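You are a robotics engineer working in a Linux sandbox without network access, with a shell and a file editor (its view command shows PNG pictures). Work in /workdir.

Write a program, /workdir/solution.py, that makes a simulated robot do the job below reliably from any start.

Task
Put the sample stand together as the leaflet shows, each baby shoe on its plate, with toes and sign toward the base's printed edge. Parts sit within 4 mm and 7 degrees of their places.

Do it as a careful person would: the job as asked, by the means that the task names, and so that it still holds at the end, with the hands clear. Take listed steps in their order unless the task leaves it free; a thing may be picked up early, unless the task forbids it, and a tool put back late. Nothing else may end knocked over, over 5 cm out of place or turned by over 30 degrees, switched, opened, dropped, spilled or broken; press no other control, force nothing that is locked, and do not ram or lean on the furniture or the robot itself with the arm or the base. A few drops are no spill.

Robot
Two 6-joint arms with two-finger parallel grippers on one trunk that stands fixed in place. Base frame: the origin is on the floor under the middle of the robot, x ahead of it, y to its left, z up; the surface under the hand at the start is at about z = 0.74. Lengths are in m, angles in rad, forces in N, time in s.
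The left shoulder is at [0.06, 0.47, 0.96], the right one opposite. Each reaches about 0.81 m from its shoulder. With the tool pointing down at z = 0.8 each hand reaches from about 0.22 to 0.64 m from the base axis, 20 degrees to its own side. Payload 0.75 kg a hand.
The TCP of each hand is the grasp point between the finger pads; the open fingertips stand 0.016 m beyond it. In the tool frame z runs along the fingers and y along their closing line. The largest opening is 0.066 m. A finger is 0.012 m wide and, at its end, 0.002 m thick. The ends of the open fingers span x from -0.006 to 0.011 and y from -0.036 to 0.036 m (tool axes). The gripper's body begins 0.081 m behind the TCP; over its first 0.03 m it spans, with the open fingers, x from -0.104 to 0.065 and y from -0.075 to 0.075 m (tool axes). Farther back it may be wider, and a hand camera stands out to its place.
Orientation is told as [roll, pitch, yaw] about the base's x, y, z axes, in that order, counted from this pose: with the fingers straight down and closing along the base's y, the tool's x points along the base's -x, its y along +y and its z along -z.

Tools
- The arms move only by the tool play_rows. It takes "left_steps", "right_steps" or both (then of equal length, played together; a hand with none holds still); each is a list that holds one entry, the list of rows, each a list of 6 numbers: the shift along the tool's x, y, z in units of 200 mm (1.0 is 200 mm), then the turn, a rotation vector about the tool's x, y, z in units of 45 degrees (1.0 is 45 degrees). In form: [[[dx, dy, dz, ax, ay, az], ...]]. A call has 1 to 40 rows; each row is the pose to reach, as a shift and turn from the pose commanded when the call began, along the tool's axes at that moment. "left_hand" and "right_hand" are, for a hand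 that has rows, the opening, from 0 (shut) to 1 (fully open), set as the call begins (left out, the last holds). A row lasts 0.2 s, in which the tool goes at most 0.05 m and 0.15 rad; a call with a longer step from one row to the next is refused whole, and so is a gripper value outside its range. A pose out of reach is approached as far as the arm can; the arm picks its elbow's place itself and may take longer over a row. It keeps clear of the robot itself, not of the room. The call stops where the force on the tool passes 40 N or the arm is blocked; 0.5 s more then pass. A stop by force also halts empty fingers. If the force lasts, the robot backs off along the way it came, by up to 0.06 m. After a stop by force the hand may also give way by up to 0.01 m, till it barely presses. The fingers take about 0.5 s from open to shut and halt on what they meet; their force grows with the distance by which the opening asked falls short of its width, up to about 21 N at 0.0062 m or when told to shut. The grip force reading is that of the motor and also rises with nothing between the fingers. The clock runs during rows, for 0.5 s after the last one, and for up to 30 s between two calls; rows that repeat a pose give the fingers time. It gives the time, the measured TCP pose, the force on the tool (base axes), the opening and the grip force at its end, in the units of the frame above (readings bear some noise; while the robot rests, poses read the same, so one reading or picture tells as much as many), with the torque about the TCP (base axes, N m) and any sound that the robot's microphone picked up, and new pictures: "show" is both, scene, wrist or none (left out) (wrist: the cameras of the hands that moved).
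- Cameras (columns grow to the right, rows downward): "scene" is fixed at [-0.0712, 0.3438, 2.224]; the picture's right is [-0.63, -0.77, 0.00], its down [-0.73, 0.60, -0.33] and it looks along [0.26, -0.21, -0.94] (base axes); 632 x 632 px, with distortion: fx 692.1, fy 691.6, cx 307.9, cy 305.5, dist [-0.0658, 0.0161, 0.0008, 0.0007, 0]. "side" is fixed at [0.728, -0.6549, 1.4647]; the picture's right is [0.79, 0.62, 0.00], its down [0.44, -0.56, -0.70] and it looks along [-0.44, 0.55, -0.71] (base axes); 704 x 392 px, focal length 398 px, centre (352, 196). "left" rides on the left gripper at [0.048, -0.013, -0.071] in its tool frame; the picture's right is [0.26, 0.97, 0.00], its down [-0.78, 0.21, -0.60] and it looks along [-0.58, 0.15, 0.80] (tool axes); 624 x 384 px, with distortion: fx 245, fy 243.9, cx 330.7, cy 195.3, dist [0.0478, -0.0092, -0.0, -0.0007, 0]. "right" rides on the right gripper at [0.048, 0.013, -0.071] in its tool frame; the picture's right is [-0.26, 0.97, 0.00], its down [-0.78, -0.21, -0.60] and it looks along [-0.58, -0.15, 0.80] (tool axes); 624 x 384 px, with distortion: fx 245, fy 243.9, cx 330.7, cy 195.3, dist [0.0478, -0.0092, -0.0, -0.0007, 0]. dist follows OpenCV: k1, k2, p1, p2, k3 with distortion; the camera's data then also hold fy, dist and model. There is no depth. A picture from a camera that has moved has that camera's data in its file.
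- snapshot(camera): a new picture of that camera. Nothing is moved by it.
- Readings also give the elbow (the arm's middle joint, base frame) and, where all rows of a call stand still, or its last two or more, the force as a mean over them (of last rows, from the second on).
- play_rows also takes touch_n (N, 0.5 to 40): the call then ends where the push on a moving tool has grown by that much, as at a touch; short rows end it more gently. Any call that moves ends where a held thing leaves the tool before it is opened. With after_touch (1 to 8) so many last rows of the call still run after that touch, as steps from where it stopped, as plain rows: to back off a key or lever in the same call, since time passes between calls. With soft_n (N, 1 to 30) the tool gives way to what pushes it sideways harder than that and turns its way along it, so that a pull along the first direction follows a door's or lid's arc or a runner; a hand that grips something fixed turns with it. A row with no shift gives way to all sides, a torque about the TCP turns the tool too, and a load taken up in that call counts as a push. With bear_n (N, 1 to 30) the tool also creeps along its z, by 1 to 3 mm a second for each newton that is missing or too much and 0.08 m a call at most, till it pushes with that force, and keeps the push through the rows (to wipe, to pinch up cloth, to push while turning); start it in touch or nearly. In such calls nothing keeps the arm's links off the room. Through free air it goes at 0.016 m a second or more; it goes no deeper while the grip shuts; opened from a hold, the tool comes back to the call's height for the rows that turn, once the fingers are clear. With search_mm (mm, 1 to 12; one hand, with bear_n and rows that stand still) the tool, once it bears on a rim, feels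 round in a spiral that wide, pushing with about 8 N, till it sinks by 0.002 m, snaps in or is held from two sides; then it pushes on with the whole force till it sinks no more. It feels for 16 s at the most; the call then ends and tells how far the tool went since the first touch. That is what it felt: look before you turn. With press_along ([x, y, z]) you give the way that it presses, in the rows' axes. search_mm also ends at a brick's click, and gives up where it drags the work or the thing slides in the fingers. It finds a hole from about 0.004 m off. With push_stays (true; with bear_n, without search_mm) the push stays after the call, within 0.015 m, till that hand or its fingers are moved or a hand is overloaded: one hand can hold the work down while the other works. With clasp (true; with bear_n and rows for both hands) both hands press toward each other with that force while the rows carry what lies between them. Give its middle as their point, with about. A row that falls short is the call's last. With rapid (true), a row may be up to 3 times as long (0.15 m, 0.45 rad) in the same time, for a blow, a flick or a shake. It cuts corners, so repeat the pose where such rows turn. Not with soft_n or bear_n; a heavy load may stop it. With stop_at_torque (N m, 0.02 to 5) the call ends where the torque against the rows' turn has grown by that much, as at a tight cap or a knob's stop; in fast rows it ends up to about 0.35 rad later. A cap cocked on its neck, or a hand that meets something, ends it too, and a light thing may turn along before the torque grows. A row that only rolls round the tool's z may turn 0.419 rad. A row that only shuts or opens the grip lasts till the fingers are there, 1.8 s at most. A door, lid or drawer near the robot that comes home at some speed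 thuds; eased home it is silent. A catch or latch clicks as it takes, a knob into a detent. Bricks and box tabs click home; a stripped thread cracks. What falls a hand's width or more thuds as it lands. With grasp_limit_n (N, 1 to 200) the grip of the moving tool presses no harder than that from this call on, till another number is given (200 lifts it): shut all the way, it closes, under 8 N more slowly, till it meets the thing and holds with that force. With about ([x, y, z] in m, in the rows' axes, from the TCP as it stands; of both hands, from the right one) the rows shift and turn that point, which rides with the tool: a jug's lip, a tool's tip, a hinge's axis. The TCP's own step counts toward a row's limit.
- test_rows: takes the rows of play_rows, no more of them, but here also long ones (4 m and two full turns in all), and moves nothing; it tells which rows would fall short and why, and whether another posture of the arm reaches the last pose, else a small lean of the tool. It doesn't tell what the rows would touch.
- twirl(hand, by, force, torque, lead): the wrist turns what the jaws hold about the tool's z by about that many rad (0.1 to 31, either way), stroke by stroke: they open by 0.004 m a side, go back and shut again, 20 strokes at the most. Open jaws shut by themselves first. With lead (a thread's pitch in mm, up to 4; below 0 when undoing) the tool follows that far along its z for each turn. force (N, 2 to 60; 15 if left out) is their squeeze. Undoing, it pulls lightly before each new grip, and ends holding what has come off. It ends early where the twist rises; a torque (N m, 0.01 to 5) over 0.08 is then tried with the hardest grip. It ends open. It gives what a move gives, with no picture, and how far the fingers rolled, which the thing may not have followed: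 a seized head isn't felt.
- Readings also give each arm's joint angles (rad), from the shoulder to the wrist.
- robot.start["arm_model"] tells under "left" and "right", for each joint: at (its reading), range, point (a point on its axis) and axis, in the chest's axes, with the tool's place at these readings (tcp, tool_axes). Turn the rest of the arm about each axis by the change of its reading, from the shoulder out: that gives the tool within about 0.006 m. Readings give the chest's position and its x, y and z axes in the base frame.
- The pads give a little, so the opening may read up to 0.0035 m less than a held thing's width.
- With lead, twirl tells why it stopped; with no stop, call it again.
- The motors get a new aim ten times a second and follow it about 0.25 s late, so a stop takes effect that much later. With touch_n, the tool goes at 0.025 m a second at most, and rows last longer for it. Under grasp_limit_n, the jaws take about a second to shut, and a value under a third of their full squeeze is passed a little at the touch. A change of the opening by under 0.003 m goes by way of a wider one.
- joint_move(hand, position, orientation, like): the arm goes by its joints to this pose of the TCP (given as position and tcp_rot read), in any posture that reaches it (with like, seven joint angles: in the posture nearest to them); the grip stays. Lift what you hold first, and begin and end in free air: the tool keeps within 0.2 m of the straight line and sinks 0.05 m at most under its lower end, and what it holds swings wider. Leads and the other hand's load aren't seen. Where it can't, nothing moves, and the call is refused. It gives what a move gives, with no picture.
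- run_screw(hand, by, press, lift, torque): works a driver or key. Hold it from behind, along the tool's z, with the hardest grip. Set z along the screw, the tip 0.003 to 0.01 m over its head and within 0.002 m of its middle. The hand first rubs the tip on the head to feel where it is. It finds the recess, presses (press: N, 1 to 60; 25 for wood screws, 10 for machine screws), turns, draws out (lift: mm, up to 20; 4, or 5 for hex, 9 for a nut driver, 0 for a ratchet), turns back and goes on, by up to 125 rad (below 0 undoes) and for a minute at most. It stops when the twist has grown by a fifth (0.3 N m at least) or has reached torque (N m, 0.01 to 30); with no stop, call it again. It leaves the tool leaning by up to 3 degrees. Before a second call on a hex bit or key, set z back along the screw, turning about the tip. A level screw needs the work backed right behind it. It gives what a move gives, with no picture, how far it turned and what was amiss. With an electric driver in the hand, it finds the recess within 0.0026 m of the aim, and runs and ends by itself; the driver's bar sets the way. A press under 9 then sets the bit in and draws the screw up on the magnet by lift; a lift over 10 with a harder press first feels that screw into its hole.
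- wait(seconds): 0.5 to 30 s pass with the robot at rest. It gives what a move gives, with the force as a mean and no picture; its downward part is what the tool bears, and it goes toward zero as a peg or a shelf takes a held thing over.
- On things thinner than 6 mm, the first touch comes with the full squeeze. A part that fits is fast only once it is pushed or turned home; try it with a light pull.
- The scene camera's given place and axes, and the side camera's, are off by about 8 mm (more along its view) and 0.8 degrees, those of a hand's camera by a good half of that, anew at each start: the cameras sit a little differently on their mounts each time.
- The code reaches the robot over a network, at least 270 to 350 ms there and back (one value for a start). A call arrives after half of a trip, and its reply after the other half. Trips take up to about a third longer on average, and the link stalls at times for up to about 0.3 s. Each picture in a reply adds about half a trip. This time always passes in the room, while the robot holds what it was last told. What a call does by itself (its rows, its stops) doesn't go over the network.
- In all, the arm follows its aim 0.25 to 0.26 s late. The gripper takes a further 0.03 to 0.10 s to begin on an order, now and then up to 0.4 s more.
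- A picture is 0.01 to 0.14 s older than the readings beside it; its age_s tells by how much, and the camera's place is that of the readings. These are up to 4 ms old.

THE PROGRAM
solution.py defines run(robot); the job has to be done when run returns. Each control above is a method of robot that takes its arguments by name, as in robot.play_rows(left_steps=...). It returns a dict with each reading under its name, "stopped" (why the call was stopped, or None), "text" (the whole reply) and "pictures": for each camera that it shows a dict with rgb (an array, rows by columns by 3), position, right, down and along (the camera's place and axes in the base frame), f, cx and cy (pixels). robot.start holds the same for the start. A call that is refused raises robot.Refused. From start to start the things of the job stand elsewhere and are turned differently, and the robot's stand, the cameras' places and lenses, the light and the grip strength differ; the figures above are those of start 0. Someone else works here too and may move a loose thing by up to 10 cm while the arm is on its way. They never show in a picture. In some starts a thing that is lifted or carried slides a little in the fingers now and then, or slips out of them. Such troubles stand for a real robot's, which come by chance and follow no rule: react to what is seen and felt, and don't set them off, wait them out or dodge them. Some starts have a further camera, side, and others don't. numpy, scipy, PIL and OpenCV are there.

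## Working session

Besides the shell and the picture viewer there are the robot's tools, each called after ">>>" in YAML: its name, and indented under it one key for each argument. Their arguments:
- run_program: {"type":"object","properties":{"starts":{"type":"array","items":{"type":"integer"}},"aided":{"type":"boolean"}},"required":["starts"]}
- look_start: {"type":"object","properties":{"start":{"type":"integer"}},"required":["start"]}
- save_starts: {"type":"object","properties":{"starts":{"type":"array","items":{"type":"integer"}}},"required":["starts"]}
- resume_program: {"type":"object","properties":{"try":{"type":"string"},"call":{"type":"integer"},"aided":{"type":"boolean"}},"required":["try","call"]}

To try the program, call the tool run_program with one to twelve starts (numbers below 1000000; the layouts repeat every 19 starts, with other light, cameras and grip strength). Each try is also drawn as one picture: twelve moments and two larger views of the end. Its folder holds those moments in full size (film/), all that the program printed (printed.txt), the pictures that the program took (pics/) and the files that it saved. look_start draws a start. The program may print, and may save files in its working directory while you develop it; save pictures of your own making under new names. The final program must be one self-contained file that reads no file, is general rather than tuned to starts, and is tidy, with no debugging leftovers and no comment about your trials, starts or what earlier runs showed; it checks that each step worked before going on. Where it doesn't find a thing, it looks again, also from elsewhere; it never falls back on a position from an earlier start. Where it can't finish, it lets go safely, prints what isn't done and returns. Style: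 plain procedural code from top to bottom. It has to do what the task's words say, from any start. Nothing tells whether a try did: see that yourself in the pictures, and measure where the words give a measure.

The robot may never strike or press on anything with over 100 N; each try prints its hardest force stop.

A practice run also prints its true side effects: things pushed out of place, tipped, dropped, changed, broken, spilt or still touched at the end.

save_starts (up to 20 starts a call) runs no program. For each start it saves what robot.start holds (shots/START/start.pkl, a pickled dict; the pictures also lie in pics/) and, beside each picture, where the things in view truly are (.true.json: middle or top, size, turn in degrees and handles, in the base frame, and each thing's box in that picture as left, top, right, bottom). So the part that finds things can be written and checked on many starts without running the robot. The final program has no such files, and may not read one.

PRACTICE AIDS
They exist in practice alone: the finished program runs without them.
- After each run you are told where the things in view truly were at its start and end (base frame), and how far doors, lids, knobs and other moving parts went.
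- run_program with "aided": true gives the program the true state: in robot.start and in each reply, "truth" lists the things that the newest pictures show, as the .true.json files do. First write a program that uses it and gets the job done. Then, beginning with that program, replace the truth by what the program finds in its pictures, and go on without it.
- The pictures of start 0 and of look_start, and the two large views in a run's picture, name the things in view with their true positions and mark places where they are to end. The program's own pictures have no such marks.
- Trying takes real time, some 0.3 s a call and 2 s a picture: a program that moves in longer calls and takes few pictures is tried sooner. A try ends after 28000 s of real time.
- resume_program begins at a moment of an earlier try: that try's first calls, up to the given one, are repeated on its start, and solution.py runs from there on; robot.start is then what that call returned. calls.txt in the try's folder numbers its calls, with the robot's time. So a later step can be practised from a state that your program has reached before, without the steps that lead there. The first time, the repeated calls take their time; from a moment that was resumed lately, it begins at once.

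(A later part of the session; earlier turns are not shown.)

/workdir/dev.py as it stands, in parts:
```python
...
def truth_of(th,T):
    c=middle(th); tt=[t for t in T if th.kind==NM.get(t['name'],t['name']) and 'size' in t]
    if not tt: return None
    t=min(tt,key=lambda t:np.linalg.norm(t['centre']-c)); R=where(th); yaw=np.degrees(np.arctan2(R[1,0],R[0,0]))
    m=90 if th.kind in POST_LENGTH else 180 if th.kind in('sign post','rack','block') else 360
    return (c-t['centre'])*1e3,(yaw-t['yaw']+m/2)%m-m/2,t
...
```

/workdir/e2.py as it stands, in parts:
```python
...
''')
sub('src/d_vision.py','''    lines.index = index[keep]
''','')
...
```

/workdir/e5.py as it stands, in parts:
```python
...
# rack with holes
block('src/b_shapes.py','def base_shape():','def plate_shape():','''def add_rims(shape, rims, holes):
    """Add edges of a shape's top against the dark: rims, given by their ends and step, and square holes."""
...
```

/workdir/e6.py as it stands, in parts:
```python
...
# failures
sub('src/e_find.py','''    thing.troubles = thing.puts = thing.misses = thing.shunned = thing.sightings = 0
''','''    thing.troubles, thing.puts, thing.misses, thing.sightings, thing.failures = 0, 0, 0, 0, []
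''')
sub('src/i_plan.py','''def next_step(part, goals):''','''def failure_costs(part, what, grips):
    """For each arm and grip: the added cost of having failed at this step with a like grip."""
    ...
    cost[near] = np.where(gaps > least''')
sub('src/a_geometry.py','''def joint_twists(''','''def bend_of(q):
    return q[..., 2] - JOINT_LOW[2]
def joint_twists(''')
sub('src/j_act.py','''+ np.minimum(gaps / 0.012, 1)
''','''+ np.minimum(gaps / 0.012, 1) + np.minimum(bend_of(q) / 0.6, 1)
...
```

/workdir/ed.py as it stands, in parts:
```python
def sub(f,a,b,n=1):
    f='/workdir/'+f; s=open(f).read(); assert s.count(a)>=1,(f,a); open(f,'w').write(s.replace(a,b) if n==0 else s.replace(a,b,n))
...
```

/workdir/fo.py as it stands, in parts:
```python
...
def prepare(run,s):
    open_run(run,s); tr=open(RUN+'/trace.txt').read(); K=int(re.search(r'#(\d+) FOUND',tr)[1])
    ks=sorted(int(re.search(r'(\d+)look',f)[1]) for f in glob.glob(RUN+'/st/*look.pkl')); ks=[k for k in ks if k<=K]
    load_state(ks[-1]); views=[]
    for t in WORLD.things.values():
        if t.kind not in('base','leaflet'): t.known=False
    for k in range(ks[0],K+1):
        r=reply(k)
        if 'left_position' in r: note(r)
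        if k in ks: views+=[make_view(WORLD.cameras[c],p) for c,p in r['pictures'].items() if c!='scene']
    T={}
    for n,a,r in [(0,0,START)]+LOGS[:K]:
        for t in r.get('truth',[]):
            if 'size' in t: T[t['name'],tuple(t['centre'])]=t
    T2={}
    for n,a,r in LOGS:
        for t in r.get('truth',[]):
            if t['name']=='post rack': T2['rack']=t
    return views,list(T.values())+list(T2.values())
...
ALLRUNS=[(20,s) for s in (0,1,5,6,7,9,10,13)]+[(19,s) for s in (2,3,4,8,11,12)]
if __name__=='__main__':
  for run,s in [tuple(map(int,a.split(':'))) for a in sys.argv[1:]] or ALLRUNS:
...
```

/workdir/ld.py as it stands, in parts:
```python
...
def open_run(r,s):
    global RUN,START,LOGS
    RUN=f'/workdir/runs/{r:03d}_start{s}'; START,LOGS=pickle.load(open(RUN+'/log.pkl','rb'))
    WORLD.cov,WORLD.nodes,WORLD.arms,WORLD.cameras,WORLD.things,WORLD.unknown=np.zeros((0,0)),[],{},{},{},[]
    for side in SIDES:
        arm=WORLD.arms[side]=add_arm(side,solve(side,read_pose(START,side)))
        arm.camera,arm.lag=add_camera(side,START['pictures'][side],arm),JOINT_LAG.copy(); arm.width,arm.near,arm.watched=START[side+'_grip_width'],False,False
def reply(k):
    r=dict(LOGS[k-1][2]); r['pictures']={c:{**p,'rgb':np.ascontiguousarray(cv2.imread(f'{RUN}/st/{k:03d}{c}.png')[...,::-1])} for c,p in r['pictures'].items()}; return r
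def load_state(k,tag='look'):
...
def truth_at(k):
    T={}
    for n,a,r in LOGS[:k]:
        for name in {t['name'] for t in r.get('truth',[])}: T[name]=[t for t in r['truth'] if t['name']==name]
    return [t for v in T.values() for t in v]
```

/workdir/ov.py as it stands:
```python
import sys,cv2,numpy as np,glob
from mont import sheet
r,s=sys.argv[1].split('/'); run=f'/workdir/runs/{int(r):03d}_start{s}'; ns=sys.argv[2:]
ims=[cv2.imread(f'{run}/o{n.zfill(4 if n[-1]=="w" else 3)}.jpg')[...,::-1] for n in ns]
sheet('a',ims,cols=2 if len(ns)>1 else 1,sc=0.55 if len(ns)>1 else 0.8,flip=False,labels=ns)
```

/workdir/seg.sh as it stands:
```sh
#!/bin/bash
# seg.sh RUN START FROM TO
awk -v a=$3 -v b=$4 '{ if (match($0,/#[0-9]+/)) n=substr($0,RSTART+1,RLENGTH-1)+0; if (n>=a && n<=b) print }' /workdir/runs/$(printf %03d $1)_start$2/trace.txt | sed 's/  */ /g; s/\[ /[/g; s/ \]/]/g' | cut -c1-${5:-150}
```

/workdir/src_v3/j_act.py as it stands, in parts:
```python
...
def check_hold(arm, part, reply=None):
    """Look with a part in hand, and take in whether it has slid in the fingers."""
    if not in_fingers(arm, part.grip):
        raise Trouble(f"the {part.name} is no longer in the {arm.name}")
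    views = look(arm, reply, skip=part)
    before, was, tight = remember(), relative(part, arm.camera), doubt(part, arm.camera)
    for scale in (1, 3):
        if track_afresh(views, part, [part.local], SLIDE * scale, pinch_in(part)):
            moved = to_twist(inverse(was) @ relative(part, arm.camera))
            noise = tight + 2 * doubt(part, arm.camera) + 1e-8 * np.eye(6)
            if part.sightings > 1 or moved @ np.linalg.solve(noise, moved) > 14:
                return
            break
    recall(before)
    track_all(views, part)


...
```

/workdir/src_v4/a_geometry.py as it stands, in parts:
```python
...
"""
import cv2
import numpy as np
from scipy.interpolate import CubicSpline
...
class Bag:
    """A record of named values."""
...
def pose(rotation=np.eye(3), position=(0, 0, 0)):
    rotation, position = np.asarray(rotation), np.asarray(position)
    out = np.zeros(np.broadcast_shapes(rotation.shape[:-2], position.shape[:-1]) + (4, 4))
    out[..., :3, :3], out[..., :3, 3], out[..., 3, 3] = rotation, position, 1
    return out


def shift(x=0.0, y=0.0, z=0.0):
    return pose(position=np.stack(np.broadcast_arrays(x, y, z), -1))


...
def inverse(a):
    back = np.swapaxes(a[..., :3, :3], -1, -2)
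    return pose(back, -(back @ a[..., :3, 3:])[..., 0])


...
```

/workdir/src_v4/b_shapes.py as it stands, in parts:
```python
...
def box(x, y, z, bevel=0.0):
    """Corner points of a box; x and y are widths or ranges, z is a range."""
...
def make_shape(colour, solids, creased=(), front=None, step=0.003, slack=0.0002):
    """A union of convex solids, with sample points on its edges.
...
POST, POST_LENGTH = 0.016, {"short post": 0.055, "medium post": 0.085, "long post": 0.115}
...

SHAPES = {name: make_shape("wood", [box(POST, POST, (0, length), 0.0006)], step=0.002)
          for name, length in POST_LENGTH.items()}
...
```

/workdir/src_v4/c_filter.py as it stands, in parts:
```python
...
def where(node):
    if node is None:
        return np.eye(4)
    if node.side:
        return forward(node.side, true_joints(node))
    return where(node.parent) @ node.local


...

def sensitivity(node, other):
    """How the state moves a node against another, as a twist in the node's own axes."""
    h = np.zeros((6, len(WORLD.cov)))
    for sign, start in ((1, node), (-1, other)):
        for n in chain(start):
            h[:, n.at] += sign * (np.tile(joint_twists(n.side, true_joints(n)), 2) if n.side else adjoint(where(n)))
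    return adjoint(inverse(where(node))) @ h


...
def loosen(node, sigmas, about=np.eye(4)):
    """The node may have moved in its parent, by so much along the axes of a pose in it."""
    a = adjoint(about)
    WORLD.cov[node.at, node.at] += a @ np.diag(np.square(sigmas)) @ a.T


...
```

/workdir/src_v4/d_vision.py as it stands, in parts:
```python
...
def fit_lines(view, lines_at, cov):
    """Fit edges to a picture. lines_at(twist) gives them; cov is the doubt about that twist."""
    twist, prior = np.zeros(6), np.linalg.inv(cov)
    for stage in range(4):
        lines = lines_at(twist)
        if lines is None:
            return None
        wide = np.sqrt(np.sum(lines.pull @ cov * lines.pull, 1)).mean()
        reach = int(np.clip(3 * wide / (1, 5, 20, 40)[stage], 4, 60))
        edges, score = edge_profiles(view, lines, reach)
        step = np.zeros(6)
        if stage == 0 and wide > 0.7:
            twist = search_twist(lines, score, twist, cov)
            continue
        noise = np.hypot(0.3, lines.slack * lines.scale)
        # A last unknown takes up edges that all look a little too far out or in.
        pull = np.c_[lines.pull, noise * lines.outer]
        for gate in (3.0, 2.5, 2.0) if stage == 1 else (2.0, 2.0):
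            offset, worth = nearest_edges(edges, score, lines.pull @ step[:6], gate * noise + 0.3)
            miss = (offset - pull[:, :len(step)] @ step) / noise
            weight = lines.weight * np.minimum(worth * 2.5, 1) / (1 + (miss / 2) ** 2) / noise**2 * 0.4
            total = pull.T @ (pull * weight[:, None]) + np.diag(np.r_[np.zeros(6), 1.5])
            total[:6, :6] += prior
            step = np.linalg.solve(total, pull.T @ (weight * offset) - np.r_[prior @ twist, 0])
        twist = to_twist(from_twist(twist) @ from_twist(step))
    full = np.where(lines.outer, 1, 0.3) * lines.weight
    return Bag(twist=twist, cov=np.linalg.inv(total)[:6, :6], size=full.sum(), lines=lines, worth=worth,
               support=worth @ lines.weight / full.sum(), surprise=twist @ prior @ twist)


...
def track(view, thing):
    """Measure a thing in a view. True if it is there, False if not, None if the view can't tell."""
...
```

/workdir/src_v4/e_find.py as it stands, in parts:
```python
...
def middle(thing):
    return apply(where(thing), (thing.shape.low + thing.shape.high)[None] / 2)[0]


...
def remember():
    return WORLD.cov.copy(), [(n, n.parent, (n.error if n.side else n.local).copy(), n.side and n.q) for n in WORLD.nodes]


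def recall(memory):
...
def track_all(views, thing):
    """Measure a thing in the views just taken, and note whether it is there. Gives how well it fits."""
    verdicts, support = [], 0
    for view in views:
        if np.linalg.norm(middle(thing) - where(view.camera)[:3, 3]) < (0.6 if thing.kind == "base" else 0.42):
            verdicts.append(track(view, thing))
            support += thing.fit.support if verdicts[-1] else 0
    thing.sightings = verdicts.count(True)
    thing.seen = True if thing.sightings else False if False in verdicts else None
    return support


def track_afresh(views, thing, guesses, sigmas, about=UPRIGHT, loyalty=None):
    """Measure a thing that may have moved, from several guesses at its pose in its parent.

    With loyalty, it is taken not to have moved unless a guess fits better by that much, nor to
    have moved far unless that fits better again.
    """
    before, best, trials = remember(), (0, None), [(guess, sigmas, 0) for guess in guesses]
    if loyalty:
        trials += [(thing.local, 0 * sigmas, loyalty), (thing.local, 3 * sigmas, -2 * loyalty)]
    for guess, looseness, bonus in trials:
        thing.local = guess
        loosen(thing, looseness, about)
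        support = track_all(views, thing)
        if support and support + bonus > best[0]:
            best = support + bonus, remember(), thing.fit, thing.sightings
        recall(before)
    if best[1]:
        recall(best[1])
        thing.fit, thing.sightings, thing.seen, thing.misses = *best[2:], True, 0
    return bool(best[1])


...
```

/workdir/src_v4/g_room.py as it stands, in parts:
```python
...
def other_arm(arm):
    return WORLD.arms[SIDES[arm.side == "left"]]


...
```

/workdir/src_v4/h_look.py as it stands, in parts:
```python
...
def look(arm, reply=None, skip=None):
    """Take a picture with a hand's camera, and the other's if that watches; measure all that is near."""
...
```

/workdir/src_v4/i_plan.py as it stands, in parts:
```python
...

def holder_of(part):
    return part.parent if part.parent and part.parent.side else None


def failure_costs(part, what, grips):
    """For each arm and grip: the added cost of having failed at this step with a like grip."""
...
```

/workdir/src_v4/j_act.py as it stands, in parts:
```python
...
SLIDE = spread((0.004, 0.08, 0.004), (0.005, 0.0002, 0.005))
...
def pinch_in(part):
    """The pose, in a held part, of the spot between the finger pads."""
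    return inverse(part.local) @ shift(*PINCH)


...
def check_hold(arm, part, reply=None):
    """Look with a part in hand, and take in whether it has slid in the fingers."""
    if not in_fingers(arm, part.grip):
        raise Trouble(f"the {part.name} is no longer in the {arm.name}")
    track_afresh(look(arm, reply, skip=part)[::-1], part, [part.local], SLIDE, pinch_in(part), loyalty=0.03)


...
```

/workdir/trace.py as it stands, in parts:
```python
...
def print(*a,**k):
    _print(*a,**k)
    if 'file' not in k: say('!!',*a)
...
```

View /workdir/v/a.png

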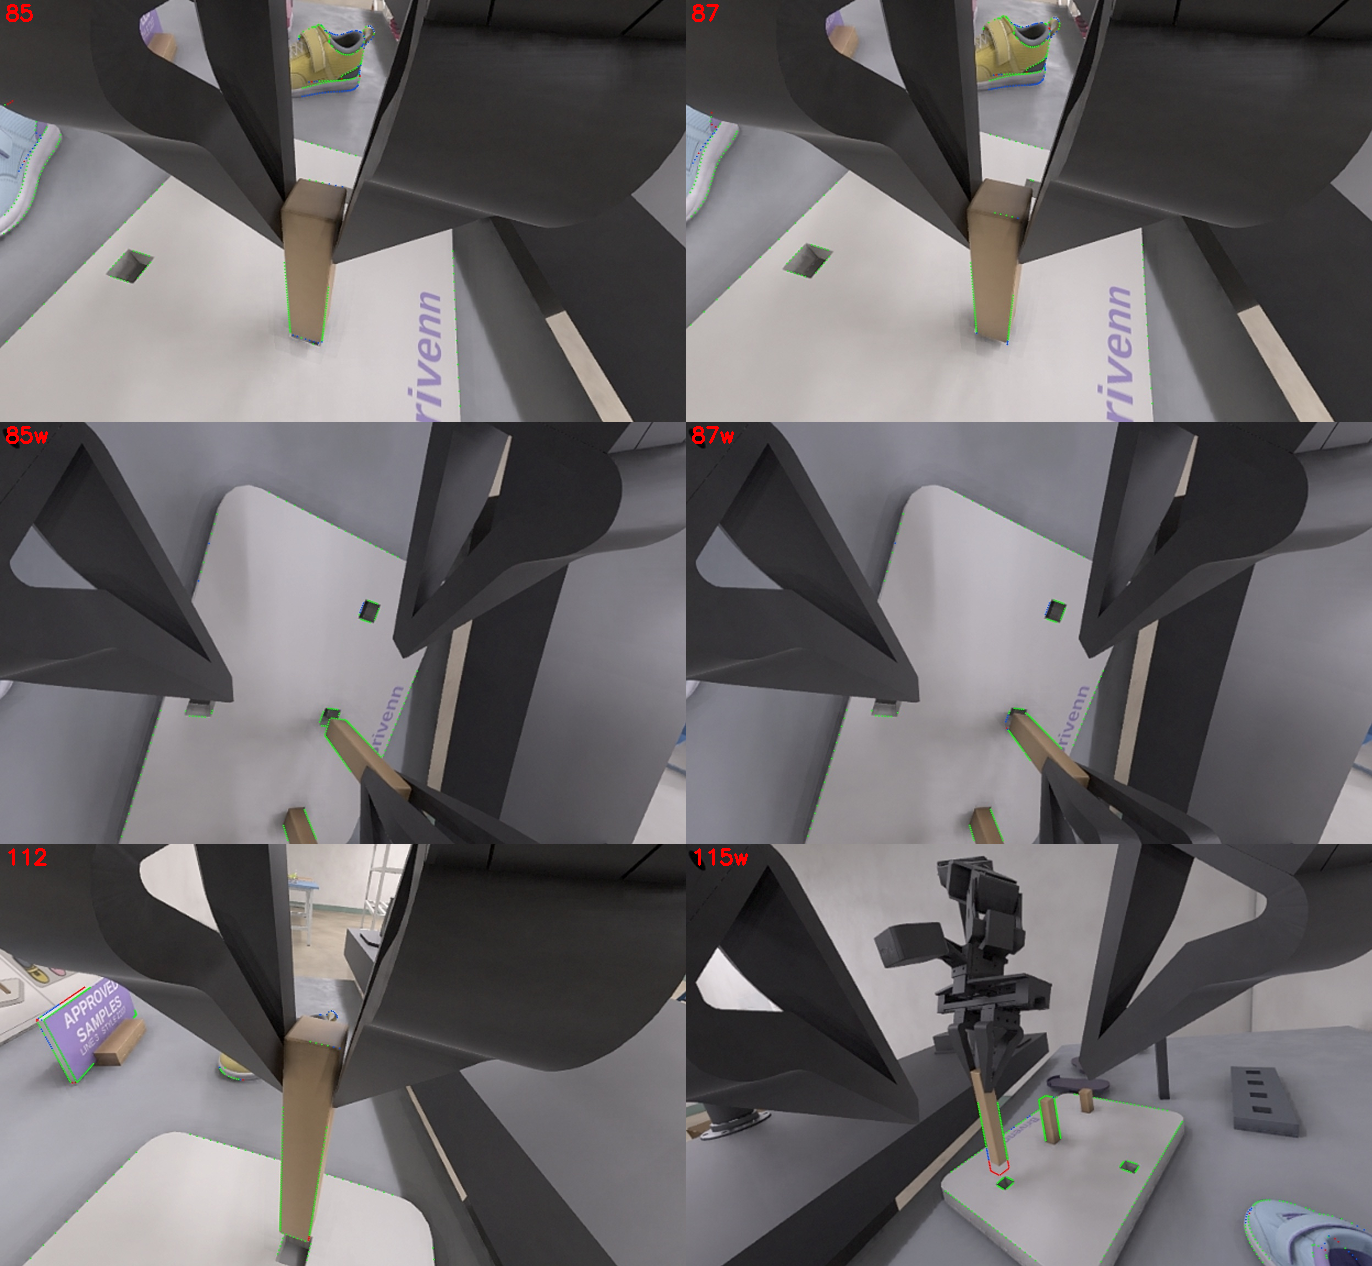

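```bash
cd /workdir; ./seg.sh 21 16 188 225 130; grep -h 'hold MOVED' runs/020*/trace.txt runs/021*/trace.txt | sed 's/  */ /g' | grep -v 'post\|short\|medium\|long' | cut -c1-120 | head -40
```

```text
 #188 look w35.7 | long p T73/0,T78/2 (0,-0,0)y-0t0 | base T69/1,T78/0 (-1,1,-0)y-0t0
 seated [0.2 -0.3 -0.2 0.9 0.7 0.7]
#188 pick left hand sign post grip (0,0,100)p30s0.0
 #190 conf w35.7 | sign p T74/11 (2,-0,-1)y-0t0
 #191 conf w35.7 | sign p T75/0 (2,-0,-1)y-0t0
 #192 look w35.7 | sign p T88/6 (1,-0,0)y-0t0
 #197 hold w15.1 | sign p T76/1 (1,-1,11)y-1t1 | base - (-1,1,-0)y-0t0
#197 set_in left hand sign post 0
 #198 hold w15.0 | sign p T70/1 (0,-1,15)y-1t1 | base T75/0 (-1,1,-0)y-0t0 [blue shoe F25/0]
 #201 hold MOVED[-0. -0.6 -0.5 0.2 -0.3 -11.2] w15.0 | sign p T52/14,T67/0 (-0,-1,4)y-1t1 | base T82/0,T77/0 (-1,1,-0)y-0t0
 #203 hold MOVED[0.1 0.2 0.3 -0.8 0.3 -3.3] w15.0 | sign p T54/2,T74/1 (-0,-0,1)y-1t8 | base T83/0,T81/0 (-1,1,-0)y-0t0
 #205 hold w15.0 | sign p T53/2,T75/0 (0,-0,1)y-0t8 | base T80/0,T74/0 (-1,1,-0)y-0t0
 #208 at [-5.3 5.5 -0.3 -0. -0.3 17.7] miss [-0.4 1.3 -0.3]
 #209 at [-5.9 5.9 0.3 0.3 -0. 15.8] miss [1.4 -1.2 1.4]
 #210 at [-5.9 5.8 0.1 0.3 -0.3 13.8] miss [0.3 -0. 1.3]
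 #211 at [-0.1 0.2 -0.1 0.2 0.1 10.5] miss [-0.2 0.6 1.]
 #212 at [0.1 0.2 -0.4 -0.2 0. 4.4] miss [0.3 0.2 0.1]
 #213 at [0.1 -0.2 0. 0.8 1.1 1.5] miss [-0.8 0.5 -3.1]
 #214 at [0.2 -0.7 0.4 2.6 1.8 1.4] miss [-1.3 1.3 -3.9]
 #217 look w36.0 | sign p T65/5,T51/2 (-0,0,1)y-0t0 | base T85/0,T73/0 (-1,1,-0)y-0t0
 seated [-0.1 -0.1 -0. 0.5 0.1 1.4]
#217 pick left hand low plate grip (0,-12,16)p0s0.0
 #219 conf w65.9 | low pl T67/2 (1,-1,1)y1t0
 #220 conf w65.9 | low pl T69/1 (1,-1,1)y1t0
 #221 look w65.9 | low pl T70/2 (1,-1,1)y1t0
 #167 hold MOVED[-0.1 -0.1 -0.5 0.6 -1.9 -1.6] w15.1 | sign p T53/1,T47/3 (0,-1,1)y-0t1 | base T81/1,T92/0 (0,-1,-0)y-1t
 #185 hold MOVED[ 1.2 0.2 -0.2 -0.8 2.2 -0.3] w15.1 | sign p T70/5 (-2,2,1)y2t0 | base - (-3,-1,-0)y-0t0
 #189 hold MOVED[-2.3 -0.5 -0.5 1.2 -6.2 0.4] w15.1 | sign p T69/1,T48/7 (0,-0,1)y0t2 | base T83/0,T90/0 (-3,-1,-0)y-0t0
 #401 hold MOVED[-0.1 -0.3 0.4 -0.1 1.8 8.2] w44.8 | yellow T63/3 (1,-0,0)y1t1 | low pl - (-1,-1,0)y-0t0
 #307 hold MOVED[-0.3 0.8 0.3 0.2 -0.1 -5.8] w14.9 | sign p T56/2 (4,1,-6)y-1t0 | base - (3,-3,-0)y-0t0
 #345 hold MOVED[ 0.2 -0.4 0. 0.1 -1.6 -0.5] w51.8 | low pl T67/1,T84/3 (2,0,-0)y-1t1 | base T76/1,- (3,-3,-0)y-0t0
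 #135 hold MOVED[-0.2 0.4 0.3 -1.8 -0.3 1.3] w14.7 | sign p T58/0,T66/1 (-0,1,1)y1t1 | base T82/3,T86/0 (0,1,-0)y1t0
 #159 hold MOVED[-0.3 1.5 -0.2 -0.7 -0.4 0.3] w51.5 | low pl T77/7 (-1,1,0)y1t0 | base - (0,1,-0)y1t0
 #373 hold MOVED[-0.1 3.1 0.1 -2.2 0.3 -5.8] w3.7 | sign T46/2 (2,1,-6)y-0t1 | sign p T50/1 (0,0,0)y1t0
 #377 hold MOVED[-0.2 -2.8 -0.2 2.5 -0.3 6.8] w3.7 | sign T73/2,T43/2 (0,-0,1)y0t3 | sign p T64/1,- (0,0,0)y1t0
 #138 hold MOVED[-0.3 -1.1 0.1 1.7 -0.2 -0.1] w15.2 | sign p T66/4 (9,-2,-1)y-0t1 | base - (1,-5,0)y-1t0
 #142 hold MOVED[-0.1 1.3 0.1 -4.3 -0.4 0.7] w15.2 | sign p T69/0,T44/3 (1,0,1)y-1t2 | base T86/3,T82/1 (1,-5,0)y-1t0
 #205 hold MOVED[-0.3 1.7 0.4 -0.7 0.3 -0.2] w49.9 | middle T82/8 (8,4,-0)y-1t0 | base - (1,-5,-0)y-1t0
 #227 hold MOVED[ 4.1 0. 0.3 -0.2 1.2 1.8] w49.9 | middle T56/1,T86/2 (-1,-1,1)y-1t4 | base T81/0,T86/1 (1,-5,-0)y-1t0
 #146 hold MOVED[-0. 0.2 0.2 1.6 0.1 0.6] w15.1 | sign p T64/0,T63/2 (0,-1,1)y1t0 | base T62/2,T84/0 (-0,1,-0)y0t0
 #212 hold MOVED[-0.1 1.6 -0.5 -0.7 0. 0.3] w51.8 | middle T83/8 (-1,-0,-0)y0t1 | base - (-1,1,-0)y0t0
 #235 hold MOVED[ 4.5 0.2 0.4 -0.1 1.4 0.6] w51.5 | middle T62/2,T81/2 (0,0,-0)y0t7 | base T89/0,T76/2 (-1,0,-0)y0t0
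 #252 hold MOVED[ 7.3 0.2 0.6 -0.2 2. 0.7] w51.7 | middle T62/4,T85/3 (0,-0,-0)y0t7 | base T90/0,T77/1 (-1,0,-0)y0t0
 #133 hold MOVED[-0.1 3.2 0.3 -4.2 -0.2 -0.1] w15.1 | sign p T77/1 (-4,0,-2)y-89t4 | base - (1,7,-0)y1t0
 #138 hold MOVED[-0.1 0.9 0.2 -1.4 -0.1 1.7] w15.1 | sign p T65/0,T67/1 (0,-0,0)y-88t1 | base T58/0,T71/3 (1,7,-0)y1t0
 #183 hold MOVED[-0.6 0.8 0.1 -1.6 -1.1 0.1] w14.8 | sign p T71/3 (6,-4,-0)y1t0 | base F0/0 (-4,12,-0)y4t0 [base F0/0]
 #287 hold MOVED[ 0.4 0.2 2.2 -1.3 0.1 0.3] w49.8 | high p T36/1 (-29,-1,-6)y51t9 | base - (1,8,0)y0t0
 #308 hold MOVED[-0.9 -0.2 0. -0.1 2.9 -1. ] w51.8 | high p T64/3,T67/2 (-1,-1,0)y1t1 | base T72/1,- (1,8,-0)y0t0
 #190 hold MOVED[ 0.2 -0. -0.5 -0.2 -2.3 -1. ] w51.9 | low pl T70/1 (7,1,-1)y-1t0 | base T89/0 (3,-3,-0)y-0t0
 #282 hold MOVED[-1.7 0.1 -0.2 -0.5 -1.9 0.3] w46.0 | blue s T81/0 (-1,-2,0)y-0t0 | high p - (-2,1,-0)y-1t0 [leaflet F8/
 #139 hold MOVED[ 0. 0.8 -0. -2.1 0.6 0.1] w15.2 | sign p T75/4 (2,-2,-2)y-1t1 | base T75/0 (-2,3,-0)y-0t0
 #143 hold MOVED[ 0.2 -0.8 0.2 -3.1 -0.1 2.7] w15.2 | sign p T47/6,T78/6 (-1,1,0)y0t1 | base T68/0,T76/1 (-2,3,-0)y-0t0
 #172 hold MOVED[-0.7 -0.9 0. 0.1 -1.8 -0.4] w52.2 | low pl T66/5,T67/0 (0,1,-0)y-0t1 | base T69/0,- (-2,3,-0)y-0t0
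 #274 hold MOVED[-1.6 -0.3 0.1 0.1 -0.6 0.2] w52.6 | high p T72/1,T46/0 (1,2,1)y0t1 | base T76/0,T86/0 (-2,3,-0)y-0t0
 #207 hold MOVED[ 2.1 -0. 0.2 -0.1 0.9 0.7] w51.8 | low pl T64/6,T66/2 (-1,-0,1)y1t2 | base T86/0,T81/0 (-3,2,-1)y1t0
 #221 hold MOVED[-1.7 0. 0.4 -0. 5.4 -1. ] w51.7 | middle T80/4 (-1,-0,-0)y-0t2 | base T89/1 (-3,2,-1)y1t0
 #280 hold MOVED[-1.3 -0.1 -0.1 0.1 4.4 -3.7] w43.5 | yellow T62/2 (-3,-0,1)y0t1 | low pl - (-2,0,0)y0t0
 #201 hold MOVED[ -0. -0.6 -0.5 0.2 -0.3 -11.2] w15.0 | sign p T52/14,T67/0 (-0,-1,4)y-1t1 | base T82/0,T77/0 (-1,1,-0)y
 #203 hold MOVED[ 0.1 0.2 0.3 -0.8 0.3 -3.3] w15.0 | sign p T54/2,T74/1 (-0,-0,1)y-1t8 | base T83/0,T81/0 (-1,1,-0)y-0t0
 #379 hold MOVED[-1.8 0.2 0.2 -0.2 4.9 -4.6] w43.0 | yellow T72/3 (0,-1,1)y-0t1 | low pl - (-1,-0,1)y0t0
 #331 hold MOVED[-1.3 0.1 -0. 0. 3.4 -2.6] w43.4 | yellow T72/1 (-0,0,2)y-0t2 | low pl - (0,1,1)y-1t0
 #423 hold MOVED[-0.3 -2.9 -0.5 4.3 1.2 -0.1] w4.0 | sign T62/7 (-4,0,-2)y-1t14 | sign p T62/1 (-0,-0,0)y0t0
 #437 hold MOVED[-0. 1.4 0.1 -1.9 -0.1 -4.4] w3.7 | sign T44/1 (0,-0,2)y-1t0 | sign p - (-0,-0,0)y0t0
 #440 hold MOVED[-0. -2. -0.1 1.6 0.1 -2.1] w3.7 | sign T76/0,T43/0 (-0,-1,1)y-1t0 | sign p T64/0,- (-0,-0,0)y0t0
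 #134 hold MOVED[-0.4 -0.1 0.1 1.7 -0.6 0.8] w15.0 | sign p T76/0 (1,2,2)y1t1 | base - (-5,4,-1)y0t0
```

```bash
cd /workdir; cat > ho.py <<'EOF'
"""offline replay of check_hold: python3 ho.py PERTURB_MM kinds RUN:START ..."""
exec(open('ld.py').read())
import re,collections
if os.environ.get('PATCH'): exec(open(os.environ['PATCH']).read())
def cases(run,s):
    open_run(run,s); ks=sorted(int(re.search(r'(\d+)look',f)[1]) for f in glob.glob(RUN+'/st/*look.pkl'))
    for l in open(RUN+'/trace.txt'):
        m=re.match(r'  #(\d+) hold',l)
        if m: k=int(m[1]); yield max(x for x in ks if x<=k),k,l
def replay(k0,k,dz,kinds):
    load_state(k0); held=[t for t in WORLD.things.values() if holder_of(t)]
    if not held or not any(w in held[0].kind for w in kinds): return None
    part=held[0]; arm=part.parent; pics={}
    for j in range(k0,k+1): pics.update(reply(j)['pictures'])
    if arm.side not in pics or (arm.watched and other_arm(arm).side not in pics): return None
    WORLD.robot=Bag(snapshot=lambda camera:{'pictures':pics})
    T=truth_at(k); e=lambda:truth_of(part,T)[0]-truth_of(WORLD.things['base'],T)[0]
    e0=e(); part.local=inverse(where(arm))@shift(z=dz/1000)@where(part)
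    check_hold(arm,part); return part.kind,1+arm.watched,e0,e()
if __name__=='__main__':
    dz=float(sys.argv[1]); kinds=sys.argv[2].split(','); tally=collections.defaultdict(lambda:[0,0]); t0=time.time()
    for run,s in [tuple(map(int,a.split(':'))) for a in sys.argv[3:]]:
        o=''
        for k0,k,l in list(cases(run,s)):
            r=replay(k0,k,dz,kinds)
            if r is None or (dz and abs(r[2][2])>2.5): continue
            kind='wood' if r[0] in POST_LENGTH else 'shoe' if 'shoe' in r[0] else r[0]
            bad=abs(r[3][2])>3.5 or (r[1]==2 and np.hypot(*r[3][:2])>3.5); t=tally[kind,r[1]]; t[0]+=bad; t[1]+=1
            if bad and (not dz or r[1]==2): o+=f' #{k}{kind[:6]}{r[1]}:{r[2][2]:.0f}>{r[3][2]:.0f}'
        if o: print(run,s,o,flush=True)
    print({f'{k[0]}{k[1]}':f'{v[0]}/{v[1]}' for k,v in sorted(tally.items())},round(time.time()-t0))
EOF
A="21:7 21:10 21:12 21:14 21:15 21:16 21:17 21:18"; python3 ho.py 0 post,sign $A > h1.txt 2>&1 & python3 ho.py 10 post,sign $A > h2.txt 2>&1; wait; cat h1.txt h2.txt
```

```text
21 10  #87wood2:1>-15 #112wood1:-0>-11 #115wood2:-10>-8 #117wood2:-9>-9 #119wood2:-9>-9 #130wood2:-8>-8 #132wood2:-8>-8
21 16  #47wood1:-1>-10 #50wood2:-9>-9 #52wood2:-10>-10 #54wood2:-8>-9 #68wood2:-9>-10 #70wood2:-9>-9 #81wood2:-10>-10 #83wood2:-10>-10 #93wood2:-10>-10 #95wood2:-9>-9 #197sign p1:11>11 #198sign p1:15>15 #201sign p2:15>4
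{'sign1': '0/26', 'sign2': '0/34', 'sign post1': '2/16', 'sign post2': '1/24', 'wood1': '2/49', 'wood2': '15/83'} 84
21 7  #377sign2:1>1
21 10  #87wood2:1>-12 #165sign p2:1>11
21 12  #143sign p2:2>11 #145sign p2:1>11
21 14  #415sign2:0>1
21 15  #145sign p2:1>12 #147sign p2:1>4
21 16  #205sign p2:1>9
{'sign1': '6/25', 'sign2': '2/33', 'sign post1': '14/14', 'sign post2': '6/22', 'wood1': '4/47', 'wood2': '1/69'} 85
```

```bash
cd /workdir; cat > p1.py <<'EOF'
for name,length in POST_LENGTH.items(): SHAPES[name]=make_shape("wood",[box(POST,POST,(0,length),0.0006)],creased=(0,),step=0.002)
FIRM=float(os.environ.get('FIRM',2.5)); LOY=float(os.environ.get('LOY',.04))
def firmness(fit):
    full=np.where(fit.lines.outer,1,0.6)*fit.lines.weight
    return np.minimum(fit.worth*np.where(fit.lines.outer,FIRM,4),1)@full/full.sum()
def track_all(views, thing):
    verdicts, support = [], 0
    for view in views:
        if np.linalg.norm(middle(thing) - where(view.camera)[:3, 3]) < (0.6 if thing.kind == "base" else 0.42):
            verdicts.append(track(view, thing))
            support += firmness(thing.fit) if verdicts[-1] else 0
    thing.sightings = verdicts.count(True)
    thing.seen = True if thing.sightings else False if False in verdicts else None
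    return support
def check_hold(arm, part, reply=None):
    views=look(arm, reply, skip=part); about=pinch_in(part)
    drops=[pose(position=-where(arm)[2,:3]*d)@part.local for d in (0.008,0.016,-0.008)]
    trials=[(views[::-1],part.local,0*SLIDE,LOY),(views[::-1],part.local,SLIDE,0),(views[::-1],part.local,3*SLIDE,-2*LOY)]
    if len(views)>1: trials+=[(views,part.local,SLIDE,0),(views,part.local,3*SLIDE,-2*LOY)]
    trials+=[(views,d,SLIDE/2,-LOY/2) for d in drops]
    before,best=remember(),(0,None); WORLD.scores=[]
    for vs,guess,loose,bonus in trials:
        part.local=guess; loosen(part,loose,about); s=track_all(vs,part)
        WORLD.scores.append((round(s,2),round(middle(part)[2]*1e3)))
        if s and s+bonus>best[0]: best=s+bonus,remember()
        recall(before)
    if best[1]: recall(best[1])
EOF
A="21:7 21:10 21:12 21:14 21:15 21:16 21:17 21:18"; export PATCH=p1.py; python3 ho.py 0 post,sign $A > h1.txt 2>&1 & python3 ho.py 10 post,sign $A > h2.txt 2>&1; wait; cat h1.txt h2.txt
```

```text
21 10  #79wood1:-2>-4
21 16  #197sign p1:11>11
{'sign1': '0/26', 'sign2': '0/34', 'sign post1': '1/16', 'sign post2': '0/24', 'wood1': '1/49', 'wood2': '0/83'} 117
{'sign1': '2/25', 'sign2': '0/33', 'sign post1': '14/14', 'sign post2': '0/22', 'wood1': '0/47', 'wood2': '0/69'} 121
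```

```bash
cd /workdir; cat > e7.py <<'EOF'
from ed import *
sub('src/b_shapes.py','[box(POST, POST, (0, length), 0.0006)], step=0.002)','[box(POST, POST, (0, length), 0.0006)], creased=(0,), step=0.002)')
sub('src/d_vision.py','''    return Bag(twist=twist, cov=np.linalg.inv(total)[:6, :6], size=full.sum(), lines=lines, worth=worth,
               support=worth @ lines.weight / full.sum(), surprise=twist @ prior @ twist)''','''    # The support counts edges of the right colour; the firmness counts edges of any colour.
    firmness = np.average(np.minimum(worth * np.where(lines.outer, 2.5, 4), 1), weights=np.where(lines.outer, 1, 0.6) * lines.weight)
    return Bag(twist=twist, cov=np.linalg.inv(total)[:6, :6], size=full.sum(), lines=lines, worth=worth,
               support=worth @ lines.weight / full.sum(), firmness=firmness, surprise=twist @ prior @ twist)''')
sub('src/e_find.py','''            support += thing.fit.support if verdicts[-1] else 0
''','''            if verdicts[-1]:
                support += thing.fit.firmness if holder_of(thing) else thing.fit.support
''')
sub('src/e_find.py','''    for guess, looseness, bonus in trials:
        thing.local = guess
        loosen(thing, looseness, about)
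        support = track_all(views, thing)
''','''    for (guess, looseness, bonus), first in product(trials, range(len(views))):
        thing.local = guess
        loosen(thing, looseness, about)
        support = track_all(views[first:] + views[:first], thing)
''')
sub('src/a_geometry.py','import cv2\n','from itertools import product\n\nimport cv2\n')
sub('src/i_plan.py','''def holder_of(part):
    return part.parent if part.parent and part.parent.side else None


''','')
sub('src/c_filter.py','''def sensitivity(''','''def holder_of(part):
    return part.parent if part.parent and part.parent.side else None


def sensitivity(''')
sub('src/j_act.py','''    track_afresh(look(arm, reply, skip=part)[::-1], part, [part.local], SLIDE, pinch_in(part), loyalty=0.03)''','''    views = look(arm, reply, skip=part)
    sunk = pose(position=np.outer((0, 0.008, 0.016, -0.008), -where(arm)[2, :3])) @ part.local
    track_afresh(views, part, sunk, SLIDE, pinch_in(part), loyalty=0.04)''')
EOF
python3 e7.py; unset PATCH; A="21:7 21:10 21:12 21:14 21:15 21:16 21:17 21:18"; python3 ho.py 0 post,sign,plate,shoe $A > h1.txt 2>&1 & python3 ho.py 8 post,sign,plate,shoe $A > h2.txt 2>&1; wait; cat h1.txt h2.txt
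```

```text
21 14  #139sign p1:-2>6 #140sign p1:-2>6
{'plate1': '0/54', 'plate2': '0/96', 'shoe1': '0/84', 'shoe2': '0/110', 'sign1': '0/26', 'sign2': '0/34', 'sign post1': '2/16', 'sign post2': '0/24', 'wood1': '0/49', 'wood2': '0/83'} 458
21 12  #143sign p2:2>6
21 17  #152sign p2:1>-8
{'plate1': '0/54', 'plate2': '0/96', 'shoe1': '0/80', 'shoe2': '0/110', 'sign1': '1/25', 'sign2': '0/33', 'sign post1': '12/14', 'sign post2': '2/22', 'wood1': '2/47', 'wood2': '0/69'} 459
```

```bash
cd /workdir; python3 ov.py 021/12 143 143w; cp v/a.png v/b.png; python3 ov.py 021/17 152 152w; cp v/a.png v/c.png; python3 ov.py 021/14 139 140; python3 -c "
import cv2,numpy as np
cv2.imwrite('v/a.png',np.vstack([cv2.imread('v/'+n+'.png') for n in 'bca']))"
```

```text
(no output)
```

View /workdir/v/a.png

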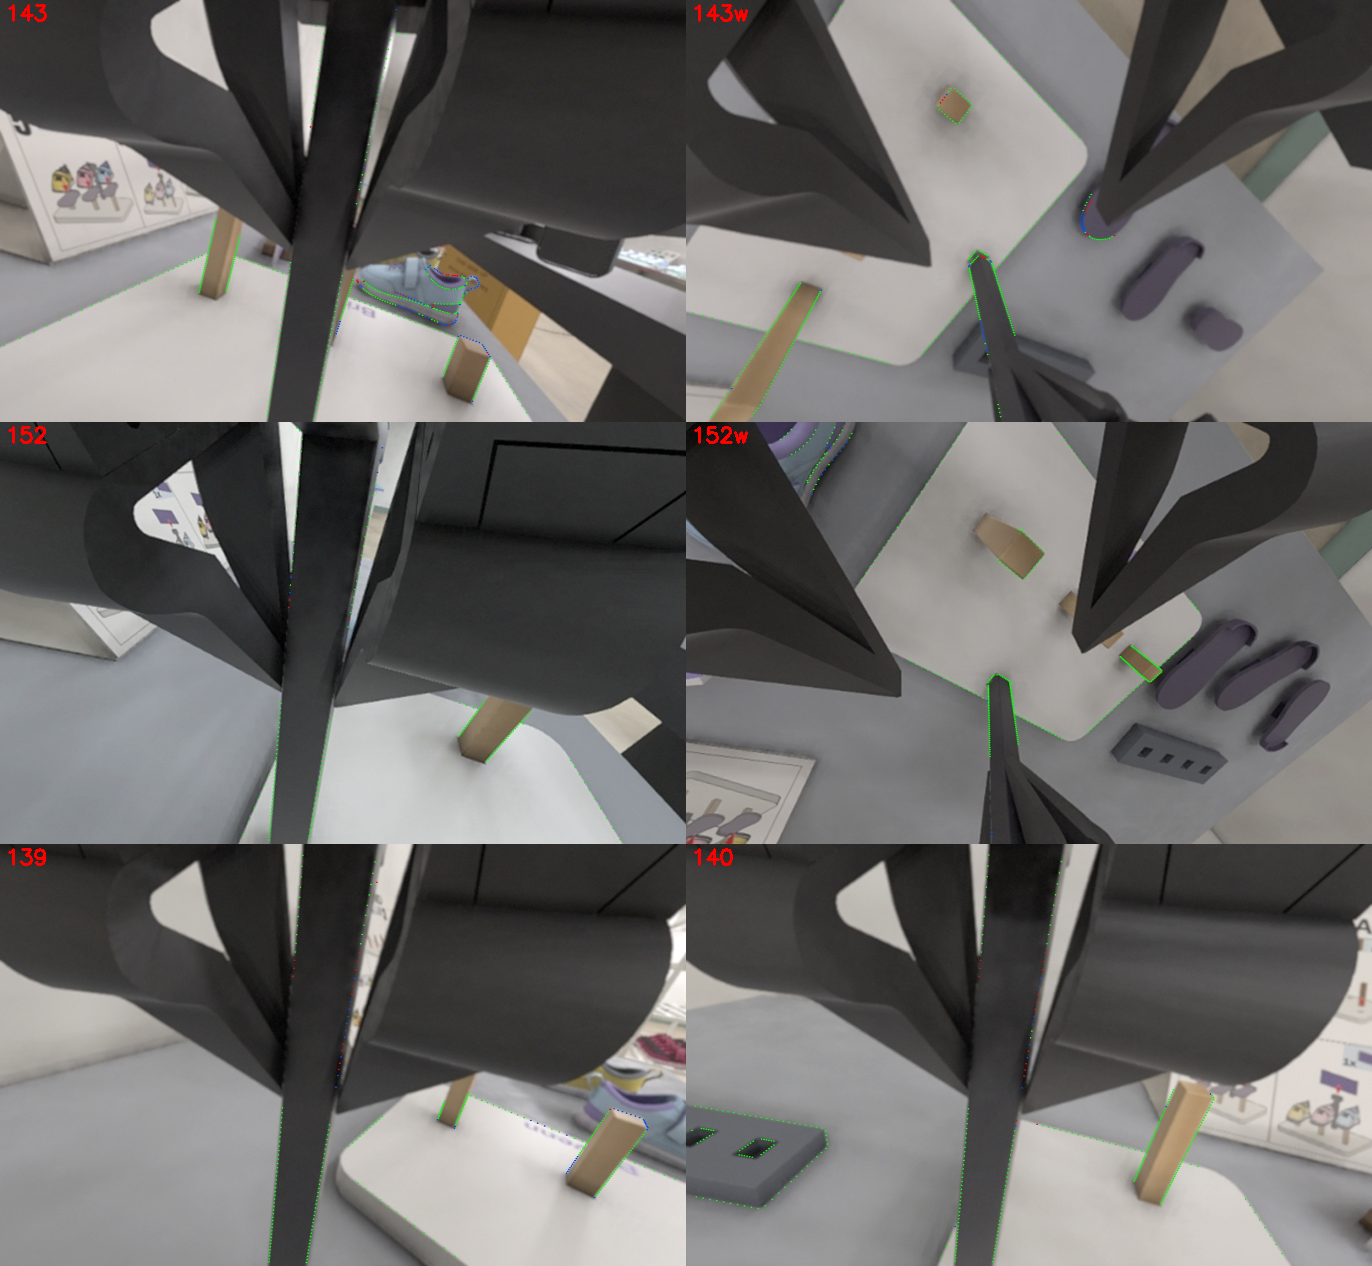

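```bash
cd /workdir; grep -H 'left the tool' runs/*/trace.txt runs/*/printed.txt 2>/dev/null | cut -c1-130 | sort -u | head -20; cat > sl.py <<'EOF'
exec(open('ld.py').read())
import re
for run,s in ((21,15),(21,17)):
    open_run(run,s)
    for k,(n,a,r) in enumerate(LOGS,1):
        if r.get('stopped'):
            for j in range(k-2,k+2):
                n,a,r=LOGS[j-1]; print(j,n,{x:(len(v[0]) if 'steps' in x else v) for x,v in a.items() if x not in('position','orientation')},r.get('clock'),r.get('left_position'),r.get('left_grip_width'),r.get('left_grasp_force'))
            print(LOGS[k-1][2]['text'][:700])
EOF
python3 sl.py
```

```text
runs/019_start4/printed.txt:middle plate: the left hand was stopped: stopped in row 9 (left hand): the held thing left the tool; t
runs/019_start4/trace.txt:!! middle plate: the left hand was stopped: stopped in row 9 (left hand): the held thing left the tool; 
runs/021_start15/printed.txt:low plate: the left hand was stopped: stopped in row 13 (left hand): the held thing left the tool; th
runs/021_start15/trace.txt:!! low plate: the left hand was stopped: stopped in row 13 (left hand): the held thing left the tool; t
runs/021_start17/printed.txt:low plate: the left hand was stopped: stopped in row 11 (left hand): the held thing left the tool; th
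runs/021_start17/trace.txt:!! low plate: the left hand was stopped: stopped in row 11 (left hand): the held thing left the tool; t
169 play_rows {'left_steps': 4} 546.0 [0.6137, 0.2869, 0.7652] 0.0658 0.0
170 play_rows {'left_steps': 5, 'left_hand': 0.0} 547.8 [0.6144, 0.2857, 0.7654] 0.0521 27.1
171 play_rows {'left_steps': 13, 'show': 'wrist'} 551.8 [0.6135, 0.2839, 0.8039] 0.0001 19.7
172 joint_move {'hand': 'left'} 553.0 [0.613, 0.2842, 0.8039] 0.0001 19.8
clock: 551.8
left_position: [0.6135, 0.2839, 0.8039]
left_tcp_rot: [-0.007, 0.209, -2.857]
left_force: [-0.9, 0.4, -0.9]
left_mean force: [0.94, -0.26, -4.25]
left_ft_torque: [0.03, -0.02, -0.01]
left_grip_width: 0.0001
left_grasp_force: 19.7
left_joint angles: [0.37, 0.887, 0.0, 1.038, -0.154, 1.058, -2.423]
left_elbow: [0.312, 0.3731, 1.1047]
right_position: [0.3322, -0.5385, 1.1191]
right_tcp_rot: [0.033, -0.41, -0.251]
right_force: [-0.9, 0.6, 0.1]
right_mean force: [1.83, -0.11, 0.62]
right_ft_torque: [-0.07, 0.04, 0.01]
right_grip_width: 0.0661
right_grasp_force: 0.1
right_joint angles: [-0.276, -0.51, 0.0, 1.909, 0.044, 1.333, -0.033]
right_elbow: [-0.0317, -0.4448, 1.2494]
left joint
174 play_rows {'left_steps': 4} 560.7 [0.3883, 0.6612, 0.7639] 0.066 0.0
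175 play_rows {'left_steps': 5, 'left_hand': 0.0} 562.5 [0.3883, 0.661, 0.7636] 0.0523 33.0
176 play_rows {'left_steps': 13, 'show': 'wrist'} 565.6 [0.3891, 0.6613, 0.7996] 0.0 24.6
177 joint_move {'hand': 'left'} 566.9 [0.3894, 0.6615, 0.7994] 0.0 24.6
clock: 565.6
left_position: [0.3891, 0.6613, 0.7996]
left_tcp_rot: [-0.009, 0.017, 0.223]
left_force: [-0.6, -1.1, 1.8]
left_ft_torque: [-0.03, 0.17, -0.06]
left_grip_width: 0.0
left_grasp_force: 24.6
left_joint angles: [-0.527, 0.407, 0.0, 1.953, 0.003, 0.801, -0.307]
left_elbow: [0.2147, 0.5583, 1.2131]
right_position: [0.3459, -0.5415, 1.1241]
right_tcp_rot: [-0.019, -0.463, -0.251]
right_force: [-1.2, 0.9, -1.8]
right_ft_torque: [-0.04, -0.16, -0.01]
right_grip_width: 0.0661
right_grasp_force: 0.1
right_joint angles: [-0.223, -0.494, 0.0, 1.895, -0.033, 1.279, 0.035]
right_elbow: [-0.0294, -0.4497, 1.2507]
left joints allow a turn about the tool's z of: [2.618, -3.316]
chest position: [0
```

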